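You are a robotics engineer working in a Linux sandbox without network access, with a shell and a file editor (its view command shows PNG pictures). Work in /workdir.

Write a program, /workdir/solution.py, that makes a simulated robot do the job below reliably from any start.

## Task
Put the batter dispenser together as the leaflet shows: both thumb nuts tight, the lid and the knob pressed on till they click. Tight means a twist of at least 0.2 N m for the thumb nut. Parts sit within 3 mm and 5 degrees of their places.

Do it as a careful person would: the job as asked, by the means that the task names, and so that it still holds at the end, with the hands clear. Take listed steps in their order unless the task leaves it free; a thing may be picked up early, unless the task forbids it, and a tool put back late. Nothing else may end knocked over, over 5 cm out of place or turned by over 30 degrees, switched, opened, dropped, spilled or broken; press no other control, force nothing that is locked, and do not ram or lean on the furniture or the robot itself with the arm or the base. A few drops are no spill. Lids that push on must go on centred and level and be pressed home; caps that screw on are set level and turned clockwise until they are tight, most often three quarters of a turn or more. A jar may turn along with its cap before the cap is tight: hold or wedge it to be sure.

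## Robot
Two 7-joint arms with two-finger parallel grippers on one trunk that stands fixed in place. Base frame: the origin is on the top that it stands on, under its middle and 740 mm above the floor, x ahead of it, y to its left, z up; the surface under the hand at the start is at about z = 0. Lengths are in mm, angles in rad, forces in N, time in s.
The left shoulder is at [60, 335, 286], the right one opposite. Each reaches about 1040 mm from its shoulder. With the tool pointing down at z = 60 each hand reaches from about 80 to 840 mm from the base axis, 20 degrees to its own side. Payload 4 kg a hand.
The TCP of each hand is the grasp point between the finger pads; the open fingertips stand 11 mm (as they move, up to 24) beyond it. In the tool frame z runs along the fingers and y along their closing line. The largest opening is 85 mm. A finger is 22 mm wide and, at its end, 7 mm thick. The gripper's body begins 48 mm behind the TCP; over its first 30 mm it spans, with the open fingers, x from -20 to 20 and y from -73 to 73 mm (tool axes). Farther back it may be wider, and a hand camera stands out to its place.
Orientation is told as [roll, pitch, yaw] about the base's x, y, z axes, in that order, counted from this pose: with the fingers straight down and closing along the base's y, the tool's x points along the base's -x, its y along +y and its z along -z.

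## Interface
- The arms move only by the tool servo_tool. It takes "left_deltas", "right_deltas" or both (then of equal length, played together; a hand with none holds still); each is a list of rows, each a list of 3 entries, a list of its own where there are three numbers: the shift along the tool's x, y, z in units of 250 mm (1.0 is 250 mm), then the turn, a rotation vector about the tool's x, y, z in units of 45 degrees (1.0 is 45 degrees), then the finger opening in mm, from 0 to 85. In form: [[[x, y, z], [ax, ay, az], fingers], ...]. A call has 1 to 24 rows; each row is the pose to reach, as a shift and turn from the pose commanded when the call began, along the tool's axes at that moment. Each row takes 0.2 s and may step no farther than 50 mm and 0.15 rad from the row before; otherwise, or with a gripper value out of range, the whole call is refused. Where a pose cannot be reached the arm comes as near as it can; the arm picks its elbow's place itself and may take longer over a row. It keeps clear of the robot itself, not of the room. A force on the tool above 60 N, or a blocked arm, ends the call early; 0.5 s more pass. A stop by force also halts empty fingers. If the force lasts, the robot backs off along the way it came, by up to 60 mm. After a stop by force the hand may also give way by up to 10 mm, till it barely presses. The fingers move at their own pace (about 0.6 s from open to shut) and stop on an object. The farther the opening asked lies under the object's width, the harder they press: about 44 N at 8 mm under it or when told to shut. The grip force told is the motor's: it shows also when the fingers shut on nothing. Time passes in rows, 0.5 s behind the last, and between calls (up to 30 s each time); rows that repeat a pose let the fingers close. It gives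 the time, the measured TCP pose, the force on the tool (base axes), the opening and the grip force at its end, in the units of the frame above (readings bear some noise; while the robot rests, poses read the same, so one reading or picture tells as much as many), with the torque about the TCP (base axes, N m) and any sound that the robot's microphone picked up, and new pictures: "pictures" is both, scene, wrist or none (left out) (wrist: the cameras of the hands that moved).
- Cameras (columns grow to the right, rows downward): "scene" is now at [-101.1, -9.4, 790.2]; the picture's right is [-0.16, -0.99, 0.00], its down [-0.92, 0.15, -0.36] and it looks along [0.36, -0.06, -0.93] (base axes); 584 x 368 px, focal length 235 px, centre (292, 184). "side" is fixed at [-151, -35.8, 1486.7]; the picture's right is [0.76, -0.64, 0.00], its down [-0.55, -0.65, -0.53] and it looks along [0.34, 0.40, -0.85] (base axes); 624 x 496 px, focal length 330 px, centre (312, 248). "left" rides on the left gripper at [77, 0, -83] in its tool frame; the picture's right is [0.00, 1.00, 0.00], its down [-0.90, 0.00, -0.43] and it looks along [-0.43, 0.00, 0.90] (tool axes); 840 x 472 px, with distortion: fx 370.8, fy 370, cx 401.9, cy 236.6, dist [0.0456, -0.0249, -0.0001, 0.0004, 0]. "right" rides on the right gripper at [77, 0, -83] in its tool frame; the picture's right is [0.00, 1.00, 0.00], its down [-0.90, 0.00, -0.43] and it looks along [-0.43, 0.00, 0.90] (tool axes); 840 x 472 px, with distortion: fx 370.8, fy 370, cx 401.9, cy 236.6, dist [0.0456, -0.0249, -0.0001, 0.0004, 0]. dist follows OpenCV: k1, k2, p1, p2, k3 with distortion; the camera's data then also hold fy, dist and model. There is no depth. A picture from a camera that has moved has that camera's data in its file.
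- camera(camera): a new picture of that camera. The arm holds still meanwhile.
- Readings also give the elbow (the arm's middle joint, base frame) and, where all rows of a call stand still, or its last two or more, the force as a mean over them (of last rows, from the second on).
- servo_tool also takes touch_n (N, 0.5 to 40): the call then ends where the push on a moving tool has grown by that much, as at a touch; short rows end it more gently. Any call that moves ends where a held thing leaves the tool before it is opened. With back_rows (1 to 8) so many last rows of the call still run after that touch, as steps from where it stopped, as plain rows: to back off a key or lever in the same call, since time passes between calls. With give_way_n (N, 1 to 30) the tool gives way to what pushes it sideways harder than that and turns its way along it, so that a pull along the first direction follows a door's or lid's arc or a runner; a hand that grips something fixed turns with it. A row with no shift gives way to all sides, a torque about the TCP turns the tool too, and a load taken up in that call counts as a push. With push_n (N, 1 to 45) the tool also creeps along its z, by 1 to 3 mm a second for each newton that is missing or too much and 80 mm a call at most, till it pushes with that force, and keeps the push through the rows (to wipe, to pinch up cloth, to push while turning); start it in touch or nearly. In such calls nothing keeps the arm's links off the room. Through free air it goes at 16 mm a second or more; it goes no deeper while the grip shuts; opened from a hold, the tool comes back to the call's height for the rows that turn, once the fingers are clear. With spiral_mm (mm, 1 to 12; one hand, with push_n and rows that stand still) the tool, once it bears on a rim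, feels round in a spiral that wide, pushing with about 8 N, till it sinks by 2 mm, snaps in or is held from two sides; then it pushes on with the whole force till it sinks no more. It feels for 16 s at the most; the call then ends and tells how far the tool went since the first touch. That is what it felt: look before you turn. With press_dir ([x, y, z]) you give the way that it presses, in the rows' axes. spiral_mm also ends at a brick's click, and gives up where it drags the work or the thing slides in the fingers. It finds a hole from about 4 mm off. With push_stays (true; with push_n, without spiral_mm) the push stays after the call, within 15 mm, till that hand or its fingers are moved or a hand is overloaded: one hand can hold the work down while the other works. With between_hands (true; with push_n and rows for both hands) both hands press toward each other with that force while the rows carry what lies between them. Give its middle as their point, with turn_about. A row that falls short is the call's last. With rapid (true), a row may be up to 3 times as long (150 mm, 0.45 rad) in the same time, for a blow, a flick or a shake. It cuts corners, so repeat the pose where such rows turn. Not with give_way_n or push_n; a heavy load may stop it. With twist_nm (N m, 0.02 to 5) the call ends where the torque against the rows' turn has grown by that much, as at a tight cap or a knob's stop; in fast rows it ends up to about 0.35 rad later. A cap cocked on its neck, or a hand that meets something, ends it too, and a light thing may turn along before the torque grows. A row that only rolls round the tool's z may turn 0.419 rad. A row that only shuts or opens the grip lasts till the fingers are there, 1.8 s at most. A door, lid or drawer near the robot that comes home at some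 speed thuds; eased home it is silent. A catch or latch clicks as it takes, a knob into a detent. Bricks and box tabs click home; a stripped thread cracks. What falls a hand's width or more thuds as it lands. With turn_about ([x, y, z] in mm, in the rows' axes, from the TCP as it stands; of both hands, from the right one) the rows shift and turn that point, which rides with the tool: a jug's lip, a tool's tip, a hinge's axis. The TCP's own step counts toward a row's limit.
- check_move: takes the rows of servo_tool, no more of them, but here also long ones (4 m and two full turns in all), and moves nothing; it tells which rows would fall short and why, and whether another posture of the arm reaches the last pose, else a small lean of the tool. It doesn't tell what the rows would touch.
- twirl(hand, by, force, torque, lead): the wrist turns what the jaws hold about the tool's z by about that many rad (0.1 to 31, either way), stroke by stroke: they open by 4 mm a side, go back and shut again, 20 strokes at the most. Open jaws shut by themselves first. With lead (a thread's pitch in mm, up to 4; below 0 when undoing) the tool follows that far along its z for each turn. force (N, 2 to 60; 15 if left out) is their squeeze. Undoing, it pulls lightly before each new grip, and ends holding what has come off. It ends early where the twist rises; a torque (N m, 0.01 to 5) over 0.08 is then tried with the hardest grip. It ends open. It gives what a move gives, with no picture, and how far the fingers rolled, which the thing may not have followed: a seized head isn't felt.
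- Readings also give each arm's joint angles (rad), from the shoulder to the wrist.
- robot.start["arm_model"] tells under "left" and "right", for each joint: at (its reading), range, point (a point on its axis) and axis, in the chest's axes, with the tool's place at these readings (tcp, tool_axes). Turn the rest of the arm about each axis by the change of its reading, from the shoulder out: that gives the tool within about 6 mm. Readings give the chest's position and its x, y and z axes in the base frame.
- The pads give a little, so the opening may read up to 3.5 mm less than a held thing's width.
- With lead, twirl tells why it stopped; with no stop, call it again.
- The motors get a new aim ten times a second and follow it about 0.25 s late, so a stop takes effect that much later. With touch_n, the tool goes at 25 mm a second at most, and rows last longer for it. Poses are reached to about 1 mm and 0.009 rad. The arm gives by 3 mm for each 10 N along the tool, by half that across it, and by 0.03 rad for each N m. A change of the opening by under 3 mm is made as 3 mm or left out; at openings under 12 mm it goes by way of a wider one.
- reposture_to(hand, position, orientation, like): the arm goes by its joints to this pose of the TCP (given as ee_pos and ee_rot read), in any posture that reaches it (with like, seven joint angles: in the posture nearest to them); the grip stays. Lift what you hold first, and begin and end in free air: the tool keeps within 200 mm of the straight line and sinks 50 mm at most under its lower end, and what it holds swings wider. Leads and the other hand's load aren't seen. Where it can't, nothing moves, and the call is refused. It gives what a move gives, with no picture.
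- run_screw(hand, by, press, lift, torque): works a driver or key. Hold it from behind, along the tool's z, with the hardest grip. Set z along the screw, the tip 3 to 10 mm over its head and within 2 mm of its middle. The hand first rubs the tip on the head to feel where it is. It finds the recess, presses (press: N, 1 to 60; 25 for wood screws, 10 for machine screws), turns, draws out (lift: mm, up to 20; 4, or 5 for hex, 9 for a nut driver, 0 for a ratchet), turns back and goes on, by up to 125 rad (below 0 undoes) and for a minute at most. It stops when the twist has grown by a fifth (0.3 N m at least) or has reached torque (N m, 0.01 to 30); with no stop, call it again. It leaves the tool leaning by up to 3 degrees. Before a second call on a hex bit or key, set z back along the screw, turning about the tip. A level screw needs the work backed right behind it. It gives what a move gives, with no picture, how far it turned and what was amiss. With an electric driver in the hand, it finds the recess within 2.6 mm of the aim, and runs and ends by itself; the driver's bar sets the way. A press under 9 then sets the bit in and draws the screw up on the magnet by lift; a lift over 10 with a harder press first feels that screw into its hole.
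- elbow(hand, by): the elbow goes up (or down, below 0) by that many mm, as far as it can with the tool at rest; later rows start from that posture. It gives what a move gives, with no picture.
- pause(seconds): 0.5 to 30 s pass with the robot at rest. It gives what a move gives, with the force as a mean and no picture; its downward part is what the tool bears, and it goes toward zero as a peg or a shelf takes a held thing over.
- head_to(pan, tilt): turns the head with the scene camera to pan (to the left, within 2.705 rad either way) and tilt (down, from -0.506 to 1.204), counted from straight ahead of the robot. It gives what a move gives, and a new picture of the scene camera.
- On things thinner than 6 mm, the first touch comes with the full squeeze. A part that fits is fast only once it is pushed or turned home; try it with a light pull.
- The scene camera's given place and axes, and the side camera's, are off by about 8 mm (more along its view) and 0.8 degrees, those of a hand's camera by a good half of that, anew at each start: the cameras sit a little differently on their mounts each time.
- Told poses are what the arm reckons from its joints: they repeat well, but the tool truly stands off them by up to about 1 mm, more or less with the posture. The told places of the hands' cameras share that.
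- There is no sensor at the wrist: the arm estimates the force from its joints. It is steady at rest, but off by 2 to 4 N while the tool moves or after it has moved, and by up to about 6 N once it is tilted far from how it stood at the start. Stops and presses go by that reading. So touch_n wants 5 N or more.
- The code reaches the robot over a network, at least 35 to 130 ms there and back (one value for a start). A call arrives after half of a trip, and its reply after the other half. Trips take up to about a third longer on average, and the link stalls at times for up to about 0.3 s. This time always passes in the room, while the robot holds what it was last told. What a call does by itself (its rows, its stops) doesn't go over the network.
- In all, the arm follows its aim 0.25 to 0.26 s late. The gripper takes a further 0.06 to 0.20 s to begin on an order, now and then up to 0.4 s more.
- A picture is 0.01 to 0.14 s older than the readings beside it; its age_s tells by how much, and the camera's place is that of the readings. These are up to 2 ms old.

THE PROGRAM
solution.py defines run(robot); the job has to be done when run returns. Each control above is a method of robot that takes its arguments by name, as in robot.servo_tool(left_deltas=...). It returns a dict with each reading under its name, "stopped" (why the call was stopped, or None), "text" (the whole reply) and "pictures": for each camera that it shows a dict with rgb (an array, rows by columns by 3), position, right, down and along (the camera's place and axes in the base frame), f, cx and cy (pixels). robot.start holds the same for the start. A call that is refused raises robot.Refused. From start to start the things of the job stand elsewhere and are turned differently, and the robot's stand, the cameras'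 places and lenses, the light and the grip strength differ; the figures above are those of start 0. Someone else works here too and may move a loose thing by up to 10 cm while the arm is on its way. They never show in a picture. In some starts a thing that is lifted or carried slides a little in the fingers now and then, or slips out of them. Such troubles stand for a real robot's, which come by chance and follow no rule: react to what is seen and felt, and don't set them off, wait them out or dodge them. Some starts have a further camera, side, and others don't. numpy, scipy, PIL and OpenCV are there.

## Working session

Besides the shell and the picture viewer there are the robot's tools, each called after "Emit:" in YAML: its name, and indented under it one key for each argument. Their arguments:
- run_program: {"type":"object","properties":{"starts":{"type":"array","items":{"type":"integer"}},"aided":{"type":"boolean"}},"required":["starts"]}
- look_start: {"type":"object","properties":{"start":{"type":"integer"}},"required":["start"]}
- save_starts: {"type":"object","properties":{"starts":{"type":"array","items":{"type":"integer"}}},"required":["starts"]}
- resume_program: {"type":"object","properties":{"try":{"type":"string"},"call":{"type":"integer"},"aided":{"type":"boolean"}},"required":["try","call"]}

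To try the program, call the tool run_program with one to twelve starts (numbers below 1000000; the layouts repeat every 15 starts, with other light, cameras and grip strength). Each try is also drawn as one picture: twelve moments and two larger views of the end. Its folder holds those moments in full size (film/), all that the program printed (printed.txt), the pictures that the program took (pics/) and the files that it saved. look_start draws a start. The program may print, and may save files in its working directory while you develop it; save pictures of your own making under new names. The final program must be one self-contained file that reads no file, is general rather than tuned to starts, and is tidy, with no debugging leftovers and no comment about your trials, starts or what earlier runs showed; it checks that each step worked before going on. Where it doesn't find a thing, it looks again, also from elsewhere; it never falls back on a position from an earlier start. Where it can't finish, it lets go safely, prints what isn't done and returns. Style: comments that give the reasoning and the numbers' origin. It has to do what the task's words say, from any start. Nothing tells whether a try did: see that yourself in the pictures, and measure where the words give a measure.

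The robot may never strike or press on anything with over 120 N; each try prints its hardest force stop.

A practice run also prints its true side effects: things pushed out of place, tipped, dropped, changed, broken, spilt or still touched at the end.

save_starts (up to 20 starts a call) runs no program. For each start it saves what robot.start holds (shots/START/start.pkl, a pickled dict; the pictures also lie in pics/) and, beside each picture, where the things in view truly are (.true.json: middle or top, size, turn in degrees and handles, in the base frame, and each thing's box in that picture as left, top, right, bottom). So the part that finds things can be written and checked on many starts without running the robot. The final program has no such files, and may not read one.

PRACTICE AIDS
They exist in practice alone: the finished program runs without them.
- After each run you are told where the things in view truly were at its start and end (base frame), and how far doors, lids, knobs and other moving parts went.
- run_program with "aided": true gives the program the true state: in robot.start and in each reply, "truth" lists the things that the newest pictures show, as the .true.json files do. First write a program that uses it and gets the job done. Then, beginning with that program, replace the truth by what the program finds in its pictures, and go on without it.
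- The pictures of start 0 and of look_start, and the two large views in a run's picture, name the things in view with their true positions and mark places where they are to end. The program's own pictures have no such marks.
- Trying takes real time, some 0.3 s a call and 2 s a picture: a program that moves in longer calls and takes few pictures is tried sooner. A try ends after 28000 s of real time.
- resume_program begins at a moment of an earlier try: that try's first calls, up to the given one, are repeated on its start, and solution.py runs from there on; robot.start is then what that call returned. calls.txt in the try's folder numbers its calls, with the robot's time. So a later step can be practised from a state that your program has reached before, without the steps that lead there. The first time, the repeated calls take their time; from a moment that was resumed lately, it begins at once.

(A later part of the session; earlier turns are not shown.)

Emit:
run_program:
  starts: [0]
  aided: true

```text
start 0: the program ran to its end; ended at 302 s after 195 calls; force stops 0; side effects: none; picture: runs/005_start0/film.png
truly, at the start (base frame, mm): dispenser stand middle [369.0, 147.0, 48.0], turned 42.0 degrees; drip tray middle [727.0, 371.0, 9.0], turned -114.0 degrees; drip grid middle [605.0, 223.0, 14.0], turned 43.0 degrees; bridge plate middle [529.0, 349.0, 18.0], turned 45.0 degrees; nozzle middle [230.0, 303.0, 30.0], turned 110.0 degrees; seal ring middle [603.0, 124.0, 4.0], turned -65.0 degrees; hopper middle [143.0, 106.0, 50.0], turned -136.0 degrees; strainer middle [234.0, -229.0, 14.0], turned 128.0 degrees; valve rod middle [340.0, -74.0, 72.0], turned 35.0 degrees; thumb nut middle [555.0, 273.0, 9.0], turned 77.0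 degrees; thumb nut middle [534.0, 59.0, 9.0], turned 36.0 degrees; hopper lid middle [80.0, -95.0, 17.0], turned 161.0 degrees; lift knob middle [704.0, 186.0, 14.0], turned 11.0 degrees; leaflet middle [442.0, 547.0, 133.0], turned 44.0 degrees; drying block middle [303.0, -100.0, 15.0], turned 35.0 degrees; wooden rest middle [529.0, 349.0, 7.0], turned 45.0 degrees
truly, at the end (base frame, mm): dispenser stand middle [369.0, 147.0, 48.0], turned 42.0 degrees; drip tray middle [727.0, 371.0, 9.0], turned -114.0 degrees; drip grid middle [605.0, 223.0, 14.0], turned 43.0 degrees; bridge plate middle [529.0, 349.0, 18.0], turned 45.0 degrees; nozzle middle [230.0, 303.0, 30.0], turned 110.0 degrees; seal ring middle [603.0, 124.0, 4.0], turned -65.0 degrees; hopper middle [143.0, 106.0, 50.0], turned -136.0 degrees; strainer middle [234.0, -229.0, 14.0], turned 128.0 degrees; valve rod middle [340.0, -74.0, 72.0], turned 35.0 degrees; spring middle [212.0, -76.0, 16.0], turned -22.0 degrees; thumb nut middle [555.0, 273.0, 9.0], turned 77.0 degrees; thumb nut middle [534.0, 59.0, 9.0], turned 36.0 degrees; hopper lid middle [80.0, -95.0, 17.0], turned 161.0 degrees; lift knob middle [704.0, 186.0, 14.0], turned 11.0 degrees; drying block middle [303.0, -100.0, 15.0], turned 35.0 degrees
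27.8 pos [233.6, -229.1, 93.8] rot [0.003, 0.012, -0.26] F [-1.2, 1.1, 1.8] M [-0.28, -0.07, 0.18] gap 85.1 grip 0.0 q [0.819, 1.112, -1.073, 1.222, 0.939, 1.321, 1.564] stopped None
strainer t 239.1 pos [259.0, -200.2, 83.0] rot [0.002, -0.515, -2.276] F [-0.1, 0.1, 1.1] M [0.04, 0.0, 0.23] gap 85.1 grip 0.1 q [0.632, 0.862, -0.531, 1.6, -0.175, 0.614, -1.698] stopped None
strainer t 244.3 pos [214.8, -237.0, 90.5] rot [0.004, 0.269, -2.766] F [-2.0, 0.7, 2.7] M [-0.22, -0.37, 0.04] gap 85.1 grip 0.1 q [1.34, 0.915, -0.204, 1.192, 0.463, 1.162, -2.058] stopped None
spring t 252.9 pos [214.6, -72.9, 86.2] rot [0.002, 0.007, 0.789] F [-0.8, 0.8, 1.5] M [-0.17, -0.22, 0.15] gap 85.1 grip 0.0 q [0.6, 0.817, -0.956, 1.847, 0.826, 0.932, 0.41] stopped None
spring t 257.9 pos [216.2, -76.3, 85.3] rot [0.002, 0.011, -0.217] F [-0.6, 0.9, 1.1] M [-0.12, -0.11, 0.13] gap 85.1 grip 0.0 q [0.518, 0.972, -1.19, 1.822, 1.011, 1.117, 1.271] stopped None
spring t 269.2 pos [230.3, -51.5, 79.2] rot [0.003, -0.516, -2.224] F [-0.4, 0.5, 0.7] M [-0.02, -0.12, 0.18] gap 85.1 grip 0.1 q [0.412, 0.67, -0.513, 2.098, -0.532, 0.398, -1.243] stopped None
spring t 274.8 pos [192.1, -84.4, 82.6] rot [-0.004, 0.271, -2.714] F [-0.3, 0.5, 2.2] M [-0.18, -0.08, 0.26] gap 85.1 grip 0.1 q [1.306, 0.658, -0.204, 1.799, 0.511, 0.857, -2.271] stopped None
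lid t 278.9 pos [82.7, -92.5, 105.9] rot [0.004, 0.011, -2.522] F [0.1, 1.4, 2.6] M [-0.16, -0.14, 0.11] gap 85.1 grip 0.1 q [1.316, 0.555, -0.295, 1.868, 0.241, 0.756, -2.365] stopped None
lid t 283.8 pos [120.8, -88.4, 94.7] rot [-0.002, -0.431, -3.026] F [0.2, 0.7, 0.4] M [0.06, -0.03, 0.34] gap 85.1 grip 0.1 q [0.764, 0.726, -0.56, 1.819, -0.08, 0.787, -1.278] stopped None
lid t 288.6 pos [60.6, -90.8, 102.6] rot [-0.007, 0.267, 2.955] F [0.7, 0.1, 1.9] M [-0.11, 0.05, 0.11] gap 85.1 grip 0.0 q [1.518, 0.578, -0.347, 1.908, 0.642, 0.819, -2.108] stopped None
hopper t 293.5 pos [155.7, 122.3, 184.7] rot [-0.004, 0.009, -2.218] F [-0.4, 0.7, 1.7] M [-0.12, -0.14, 0.17] gap 85.1 grip 0.1 q [0.944, 0.003, -0.197, 2.309, 0.009, 0.836, -2.072] stopped None
hopper t 297.6 pos [208.9, 136.0, 163.7] rot [-0.007, -0.431, -2.719] F [0.3, -0.4, 1.6] M [0.16, -0.16, 0.14] gap 85.1 grip 0.0 q [0.632, 0.26, 0.178, 2.218, -0.442, 1.007, -0.572] stopped None
hopper t 301.6 pos [131.2, 104.2, 185.7] rot [-0.004, 0.267, -3.016] F [-2.7, -1.0, 1.4] M [0.01, -0.41, 0.25] gap 85.1 grip 0.1 q [1.257, 0.049, -0.361, 2.309, 0.368, 0.873, -1.995] stopped None
```

```bash
cd /workdir; ls runs/005_start0; cut -c 1-230 runs/005_start0/printed.txt
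```

```text
calls.txt
film
film.png
log.pkl
pics
printed.txt
solution.py
 t 6.4 pos [199.4, -750.1, 330.3] rot [0.002, -0.002, -1.501] F [0.5, 0.7, 1.6] M [-0.01, -0.07, -0.15] gap 85.1 grip 0.2 q [-0.874, 0.335, 0.552, 1.415, -0.176, 1.438, 3.063] stopped None
stand t 18.2 pos [364.9, 113.3, 202.2] rot [0.0, 0.009, 1.463] F [-0.6, -1.5, 1.0] M [0.22, -0.12, 0.16] gap 85.1 grip 0.1 q [0.236, 0.316, -0.475, 1.888, 0.164, 0.97, 0.895] stopped None
stand t 22.9 pos [283.9, 104.8, 173.5] rot [0.004, -0.429, 0.468] F [-0.2, 0.2, 3.4] M [-0.23, 0.06, 0.06] gap 85.1 grip 0.1 q [0.686, 0.309, -0.628, 2.176, 0.754, 0.965, 0.852] stopped None
stand t 28.6 pos [250.4, 138.1, 152.0] rot [0.0, -0.63, 0.075] F [-0.8, -1.5, 1.2] M [0.06, 0.01, 0.34] gap 85.1 grip 0.2 q [0.555, 0.791, -1.506, 2.525, 1.194, 1.548, 0.141] stopped None
stand t 35.2 pos [369.0, 126.3, 204.6] rot [0.001, 0.36, -1.536] F [0.6, 1.2, -0.1] M [-0.3, 0.05, 0.12] gap 85.1 grip 0.1 q [0.04, 1.066, -1.613, 1.684, 0.995, 1.906, 2.936] stopped None
tray t 44.8 pos [731.3, 364.5, 106.3] rot [-0.005, 0.007, 2.063] F [-1.5, 0.4, 2.0] M [-0.07, -0.3, 0.15] gap 85.1 grip 0.0 q [-0.309, 1.197, -0.944, 0.749, 0.86, 1.457, 0.799] stopped None
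tray t 50.4 pos [702.8, 327.2, 94.2] rot [-0.002, -0.424, 1.063] F [-0.3, -0.7, 3.1] M [-0.17, 0.02, 0.04] gap 85.1 grip 0.0 q [-0.19, 1.072, -0.864, 1.232, 1.241, 1.292, 1.239] stopped None
tray t 54.5 pos [675.3, 330.6, 82.1] rot [0.005, -0.639, 0.66] F [-0.4, -0.9, 2.7] M [-0.11, 0.11, 0.06] gap 85.1 grip 0.0 q [-0.248, 0.976, -0.822, 1.7, 1.644, 1.073, 1.084] stopped None
   NOTE left hand out of reach, approached as far as the arm can: row 14 (row 14: joint 7 at its end (1 is at the shoulder); short by 5.0 mm and 0.14 rad)
   NOTE left hand out of reach, approached as far as the arm can: row 1 (row 1: joint 7 at its end (1 is at the shoulder); short by 17.0 mm and 0.122 rad)
tray t 61.1 pos [716.6, 343.2, 200.1] rot [0.0, -0.018, -0.337] F [0.1, -0.3, 2.5] M [0.04, -0.13, 0.18] gap 85.1 grip 0.0 q [-0.298, 1.332, -1.854, 0.693, 1.632, 1.918, 3.061] stopped None
grid t 67.4 pos [605.8, 218.7, 102.7] rot [0.002, 0.007, 1.808] F [0.1, 0.5, 0.8] M [-0.09, -0.02, 0.26] gap 85.1 grip 0.0 q [-0.358, 1.234, -1.408, 1.354, 1.203, 1.485, 0.38] stopped None
grid t 73.4 pos [575.7, 192.4, 91.9] rot [0.003, -0.426, 0.804] F [-0.7, -0.2, 1.7] M [-0.19, 0.03, 0.18] gap 85.1 grip 0.0 q [-0.161, 1.192, -1.335, 1.665, 1.538, 1.585, 0.883] stopped None
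grid t 77.5 pos [552.9, 200.8, 82.0] rot [0.004, -0.637, 0.405] F [1.4, -0.2, 2.8] M [-0.19, 0.34, 0.26] gap 85.1 grip 0.0 q [-0.188, 1.176, -1.286, 2.047, 1.843, 1.546, 0.867] stopped None
   NOTE left hand out of reach, approached as far as the arm can: row 17 (row 17: joint 6, 7 at its end (1 is at the shoulder); short by 5.0 mm and 0.105 rad)
   NOTE left hand out of reach, approached as far as the arm can: row 1 (row 1: joint 6, 7 at its end (1 is at the shoulder); short by 31.0 mm and 0.122 rad)
grid t 83.9 pos [599.5, 197.7, 196.3] rot [0.014, 0.157, -0.873] F [0.5, 1.2, 1.0] M [-0.06, -0.05, 0.23] gap 85.1 grip 0.0 q [-0.148, 1.311, -1.785, 1.061, 1.44, 2.039, 3.053] stopped None
bridge t 92.1 pos [538.5, 329.6, 142.4] rot [0.0, 0.009, 2.037] F [0.7, 0.0, 1.5] M [0.06, 0.13, 0.22] gap 85.1 grip 0.0 q [-0.644, 0.911, -1.194, 1.621, 0.885, 1.236, 0.375] stopped None
bridge t 96.4 pos [565.4, 276.9, 116.0] rot [0.0, -0.517, 2.035] F [0.7, 1.2, 3.0] M [-0.43, 0.04, 0.1] gap 85.1 grip 0.1 q [-0.049, 1.084, -0.871, 1.164, 0.955, 1.719, 0.297] stopped None
bridge t 106.3 pos [529.7, 348.7, 144.9] rot [-0.007, 0.188, -0.958] F [0.1, 0.3, 1.6] M [-0.09, 0.12, 0.15] gap 85.1 grip 0.1 q [-0.099, 0.644, -0.248, 1.541, 0.316, 1.124, -2.452] stopped None
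nut t 116.3 pos [534.8, 67.0, 69.9] rot [0.002, 0.01, 1.483] F [-0.4, -0.5, 1.8] M [0.03, -0.09, 0.19] gap 85.1 grip 0.0 q [-0.017, 1.086, -1.075, 1.445, 0.979, 1.197, 0.471] stopped None
nut t 122.4 pos [517.8, 50.5, 67.3] rot [0.002, -0.429, 0.478] F [-0.7, -1.4, 2.5] M [0.02, -0.03, 0.29] gap 85.1 grip 0.0 q [0.199, 1.056, -1.049, 1.693, 1.429, 1.304, 0.904] stopped None
nut t 127.3 pos [504.0, 56.9, 62.8] rot [0.003, -0.635, 0.081] F [-0.1, -0.2, 2.3] M [-0.12, 0.05, 0.12] gap 85.1 grip 0.1 q [0.188, 1.035, -1.023, 2.032, 1.824, 1.265, 0.824] stopped None
   NOTE left hand out of reach, approached as far as the arm can: row 17 (row 17: joint 6, 7 at its end (1 is at the shoulder); short by 3.0 mm and 0.087 rad)
   NOTE left hand out of reach, approached as far as the arm can: row 1 (row 1: joint 6, 7 at its end (1 is at the shoulder); short by 28.0 mm and 0.087 rad)
nut t 134.1 pos [527.5, 35.1, 192.3] rot [0.003, 0.166, -1.208] F [-0.8, 1.2, 0.6] M [-0.19, -0.24, 0.03] gap 85.1 grip 0.1 q [0.173, 1.318, -1.785, 1.066, 1.436, 2.042, 3.06] stopped None
ring t 144.9 pos [603.6, 132.9, 66.3] rot [-0.003, 0.009, 1.63] F [-1.8, 0.8, 1.1] M [-0.22, -0.34, 0.1] gap 85.1 grip 0.0 q [-0.141, 1.171, -1.138, 1.302, 1.049, 1.288, 0.515] stopped None
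ring t 152.1 pos [589.5, 113.2, 64.3] rot [-0.002, -0.424, 0.639] F [-0.6, -0.3, 3.0] M [-0.18, 0.04, -0.01] gap 85.1 grip 0.0 q [0.045, 1.126, -1.089, 1.562, 1.463, 1.354, 0.99] stopped None
ring t 158.2 pos [574.5, 116.5, 58.9] rot [-0.003, -0.636, 0.237] F [0.8, 1.2, 2.5] M [-0.38, 0.1, -0.01] gap 85.1 grip 0.1 q [0.014, 1.098, -1.054, 1.922, 1.845, 1.281, 0.927] stopped None
   NOTE left hand out of reach, approached as far as the arm can: row 16 (row 16: joint 6, 7 at its end (1 is at the shoulder); short by 4.0 mm and 0.105 rad)
   NOTE left hand out of reach, approached as far as the arm can: row 1 (row 1: joint 6, 7 at its end (1 is at the shoulder); short by 34.0 mm and 0.122 rad)
ring t 164.7 pos [598.6, 100.7, 197.4] rot [0.009, 0.107, -0.957] F [0.8, 0.9, 0.2] M [-0.09, 0.02, 0.17] gap 85.1 grip 0.0 q [0.049, 1.346, -1.866, 0.955, 1.55, 2.047, 3.058] stopped None
knob t 173.6 pos [702.7, 194.7, 75.1] rot [0.0, 0.009, 1.782] F [2.4, 0.5, 2.5] M [-0.15, 0.24, 0.18] gap 85.1 grip 0.2 q [-0.141, 1.312, -1.258, 0.876, 1.168, 1.499, 0.681] stopped None
knob t 179.7 pos [690.8, 172.8, 73.3] rot [0.0, -0.424, 0.777] F [0.5, 0.5, 2.2] M [-0.26, -0.01, 0.02] gap 85.1 grip 0.1 q [-0.035, 1.236, -1.152, 1.234, 1.513, 1.447, 1.218] stopped None
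knob t 184.2 pos [676.7, 175.5, 68.0] rot [0.005, -0.639, 0.382] F [-1.2, 0.4, 2.3] M [-0.35, -0.09, 0.06] gap 85.1 grip 0.1 q [-0.115, 1.185, -1.108, 1.641, 1.831, 1.302, 1.175] stopped None
   NOTE left hand out of reach, approached as far as the arm can: row 13 (row 13: joint 7 at its end (1 is at the shoulder); short by 2.0 mm and 0.07 rad)
   NOTE left hand out of reach, approached as far as the arm can: row 1 (row 1: joint 7 at its end (1 is at the shoulder); short by 19.0 mm and 0.105 rad)
knob t 190.3 pos [700.0, 166.2, 196.6] rot [0.007, -0.025, -0.604] F [0.0, 0.0, 0.6] M [0.08, -0.1, 0.19] gap 85.1 grip 0.1 q [-0.023, 1.347, -1.89, 0.698, 1.681, 1.922, 3.056] stopped None
rod t 195.5 pos [329.3, -92.2, 204.6] rot [0.002, 0.012, 1.031] F [-1.8, -0.4, 2.5] M [0.06, -0.45, 0.11] gap 85.1 grip 0.0 q [0.461, 0.742, -0.983, 1.449, 0.618, 1.276, 0.616] stopped None
rod t 199.4 pos [318.7, -75.6, 205.3] rot [0.007, 0.005, 0.035] F [0.7, 1.4, 0.9] M [-0.2, 0.07, 0.15] gap 85.1 grip 0.0 q [0.365, 0.829, -1.223, 1.504, 0.78, 1.37, 1.461] stopped None
rod t 209.9 pos [370.4, 0.2, 176.9] rot [-0.008, -0.516, -1.958] F [-1.1, -0.6, 1.0] M [0.16, -0.15, 0.31] gap 85.1 grip 0.1 q [0.208, 0.496, -0.367, 1.857, -0.482, 0.808, -1.375] stopped None
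rod t 214.3 pos [329.6, -81.9, 205.7] rot [0.0, 0.272, -2.47] F [0.7, 0.6, 1.3] M [-0.23, 0.11, 0.13] gap 85.1 grip 0.1 q [1.051, 0.572, -0.168, 1.457, 0.374, 1.225, -2.014] stopped None
strainer t 223.1 pos [234.3, -229.4, 93.8] rot [0.0, 0.005, 0.733] F [0.9, 1.7, 3.1] M [-0.35, 0.02, 0.1] gap 85.1 grip 0.1 q [0.866, 1.03, -0.894, 1.241, 0.789, 1.216, 0.641] stopped None
strainer t 227.8 pos [233.6, -229.1, 93.8] rot [0.003, 0.012, -0.26] F [-1.2, 1.1, 1.8] M [-0.28, -0.07, 0.18] gap 85.1 grip 0.0 q [0.819, 1.112, -1.073, 1.222, 0.939, 1.321, 1.564] stopped None
strainer t 239.1 pos [259.0, -200.2, 83.0] rot [0.002, -0.515, -2.276] F [-0.1, 0.1, 1.1] M [0.04, 0.0, 0.23] gap 85.1 grip 0.1 q [0.632, 0.862, -0.531, 1.6, -0.175, 0.614, -1.698] stopped None
strainer t 244.3 pos [214.8, -237.0, 90.5] rot [0.004, 0.269, -2.766] F [-2.0, 0.7, 2.7] M [-0.22, -0.37, 0.04] gap 85.1 grip 0.1 q [1.34, 0.915, -0.204, 1.192, 0.463, 1.162, -2.058] stopped None
spring t 252.9 pos [214.6, -72.9, 86.2] rot [0.002, 0.007, 0.789] F [-0.8, 0.8, 1.5] M [-0.17, -0.22, 0.15] gap 85.1 grip 0.0 q [0.6, 0.817, -0.956, 1.847, 0.826, 0.932, 0.41] stopped None
spring t 257.9 pos [216.2, -76.3, 85.3] rot [0.002, 0.011, -0.217] F [-0.6, 0.9, 1.1] M [-0.12, -0.11, 0.13] gap 85.1 grip 0.0 q [0.518, 0.972, -1.19, 1.822, 1.011, 1.117, 1.271] stopped None
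spring t 269.2 pos [230.3, -51.5, 79.2] rot [0.003, -0.516, -2.224] F [-0.4, 0.5, 0.7] M [-0.02, -0.12, 0.18] gap 85.1 grip 0.1 q [0.412, 0.67, -0.513, 2.098, -0.532, 0.398, -1.243] stopped None
spring t 274.8 pos [192.1, -84.4, 82.6] rot [-0.004, 0.271, -2.714] F [-0.3, 0.5, 2.2] M [-0.18, -0.08, 0.26] gap 85.1 grip 0.1 q [1.306, 0.658, -0.204, 1.799, 0.511, 0.857, -2.271] stopped None
lid t 278.9 pos [82.7, -92.5, 105.9] rot [0.004, 0.011, -2.522] F [0.1, 1.4, 2.6] M [-0.16, -0.14, 0.11] gap 85.1 grip 0.1 q [1.316, 0.555, -0.295, 1.868, 0.241, 0.756, -2.365] stopped None
lid t 283.8 pos [120.8, -88.4, 94.7] rot [-0.002, -0.431, -3.026] F [0.2, 0.7, 0.4] M [0.06, -0.03, 0.34] gap 85.1 grip 0.1 q [0.764, 0.726, -0.56, 1.819, -0.08, 0.787, -1.278] stopped None
lid t 288.6 pos [60.6, -90.8, 102.6] rot [-0.007, 0.267, 2.955] F [0.7, 0.1, 1.9] M [-0.11, 0.05, 0.11] gap 85.1 grip 0.0 q [1.518, 0.578, -0.347, 1.908, 0.642, 0.819, -2.108] stopped None
hopper t 293.5 pos [155.7, 122.3, 184.7] rot [-0.004, 0.009, -2.218] F [-0.4, 0.7, 1.7] M [-0.12, -0.14, 0.17] gap 85.1 grip 0.1 q [0.944, 0.003, -0.197, 2.309, 0.009, 0.836, -2.072] stopped None
hopper t 297.6 pos [208.9, 136.0, 163.7] rot [-0.007, -0.431, -2.719] F [0.3, -0.4, 1.6] M [0.16, -0.16, 0.14] gap 85.1 grip 0.0 q [0.632, 0.26, 0.178, 2.218, -0.442, 1.007, -0.572] stopped None
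hopper t 301.6 pos [131.2, 104.2, 185.7] rot [-0.004, 0.267, -3.016] F [-2.7, -1.0, 1.4] M [0.01, -0.41, 0.25] gap 85.1 grip 0.1 q [1.257, 0.049, -0.361, 2.309, 0.368, 0.873, -1.995] stopped None
```

```bash
cd /workdir; cat > dev/crop.py <<'E'
import pickle,cv2,numpy as np,sys
L=pickle.load(open(sys.argv[1],'rb'))
names=sys.argv[3].split(','); half=int(sys.argv[2]); sc=float(sys.argv[4])
rows=[]
for n in names:
    r=[]
    for e in L:
        if e['tag']==n:
            i=e['pic']['rgb'][::-1,::-1,::-1]; c=(840-402,472-237)
            r.append(cv2.resize(i[c[1]-half:c[1]+half,c[0]-half:c[0]+half],None,fx=sc,fy=sc,interpolation=cv2.INTER_CUBIC))
    while len(r)<4: r.append(r[0]*0)
    rows.append(np.hstack(r[:4]))
cv2.imwrite('/tmp/a.png',np.clip(np.vstack(rows)*1.3,0,255).astype(np.uint8))
E
python3 dev/crop.py runs/005_start0/log.pkl 200 stand,bridge,rod,hopper 1.2; mv /tmp/a.png /tmp/b.png;  python3 dev/crop.py runs/005_start0/log.pkl 125 tray,grid,strainer,lid 1.9; mv /tmp/a.png /tmp/c.png;  python3 dev/crop.py runs/005_start0/log.pkl 60 nut,ring,knob,spring 3.5
```

```text
(no output)
```

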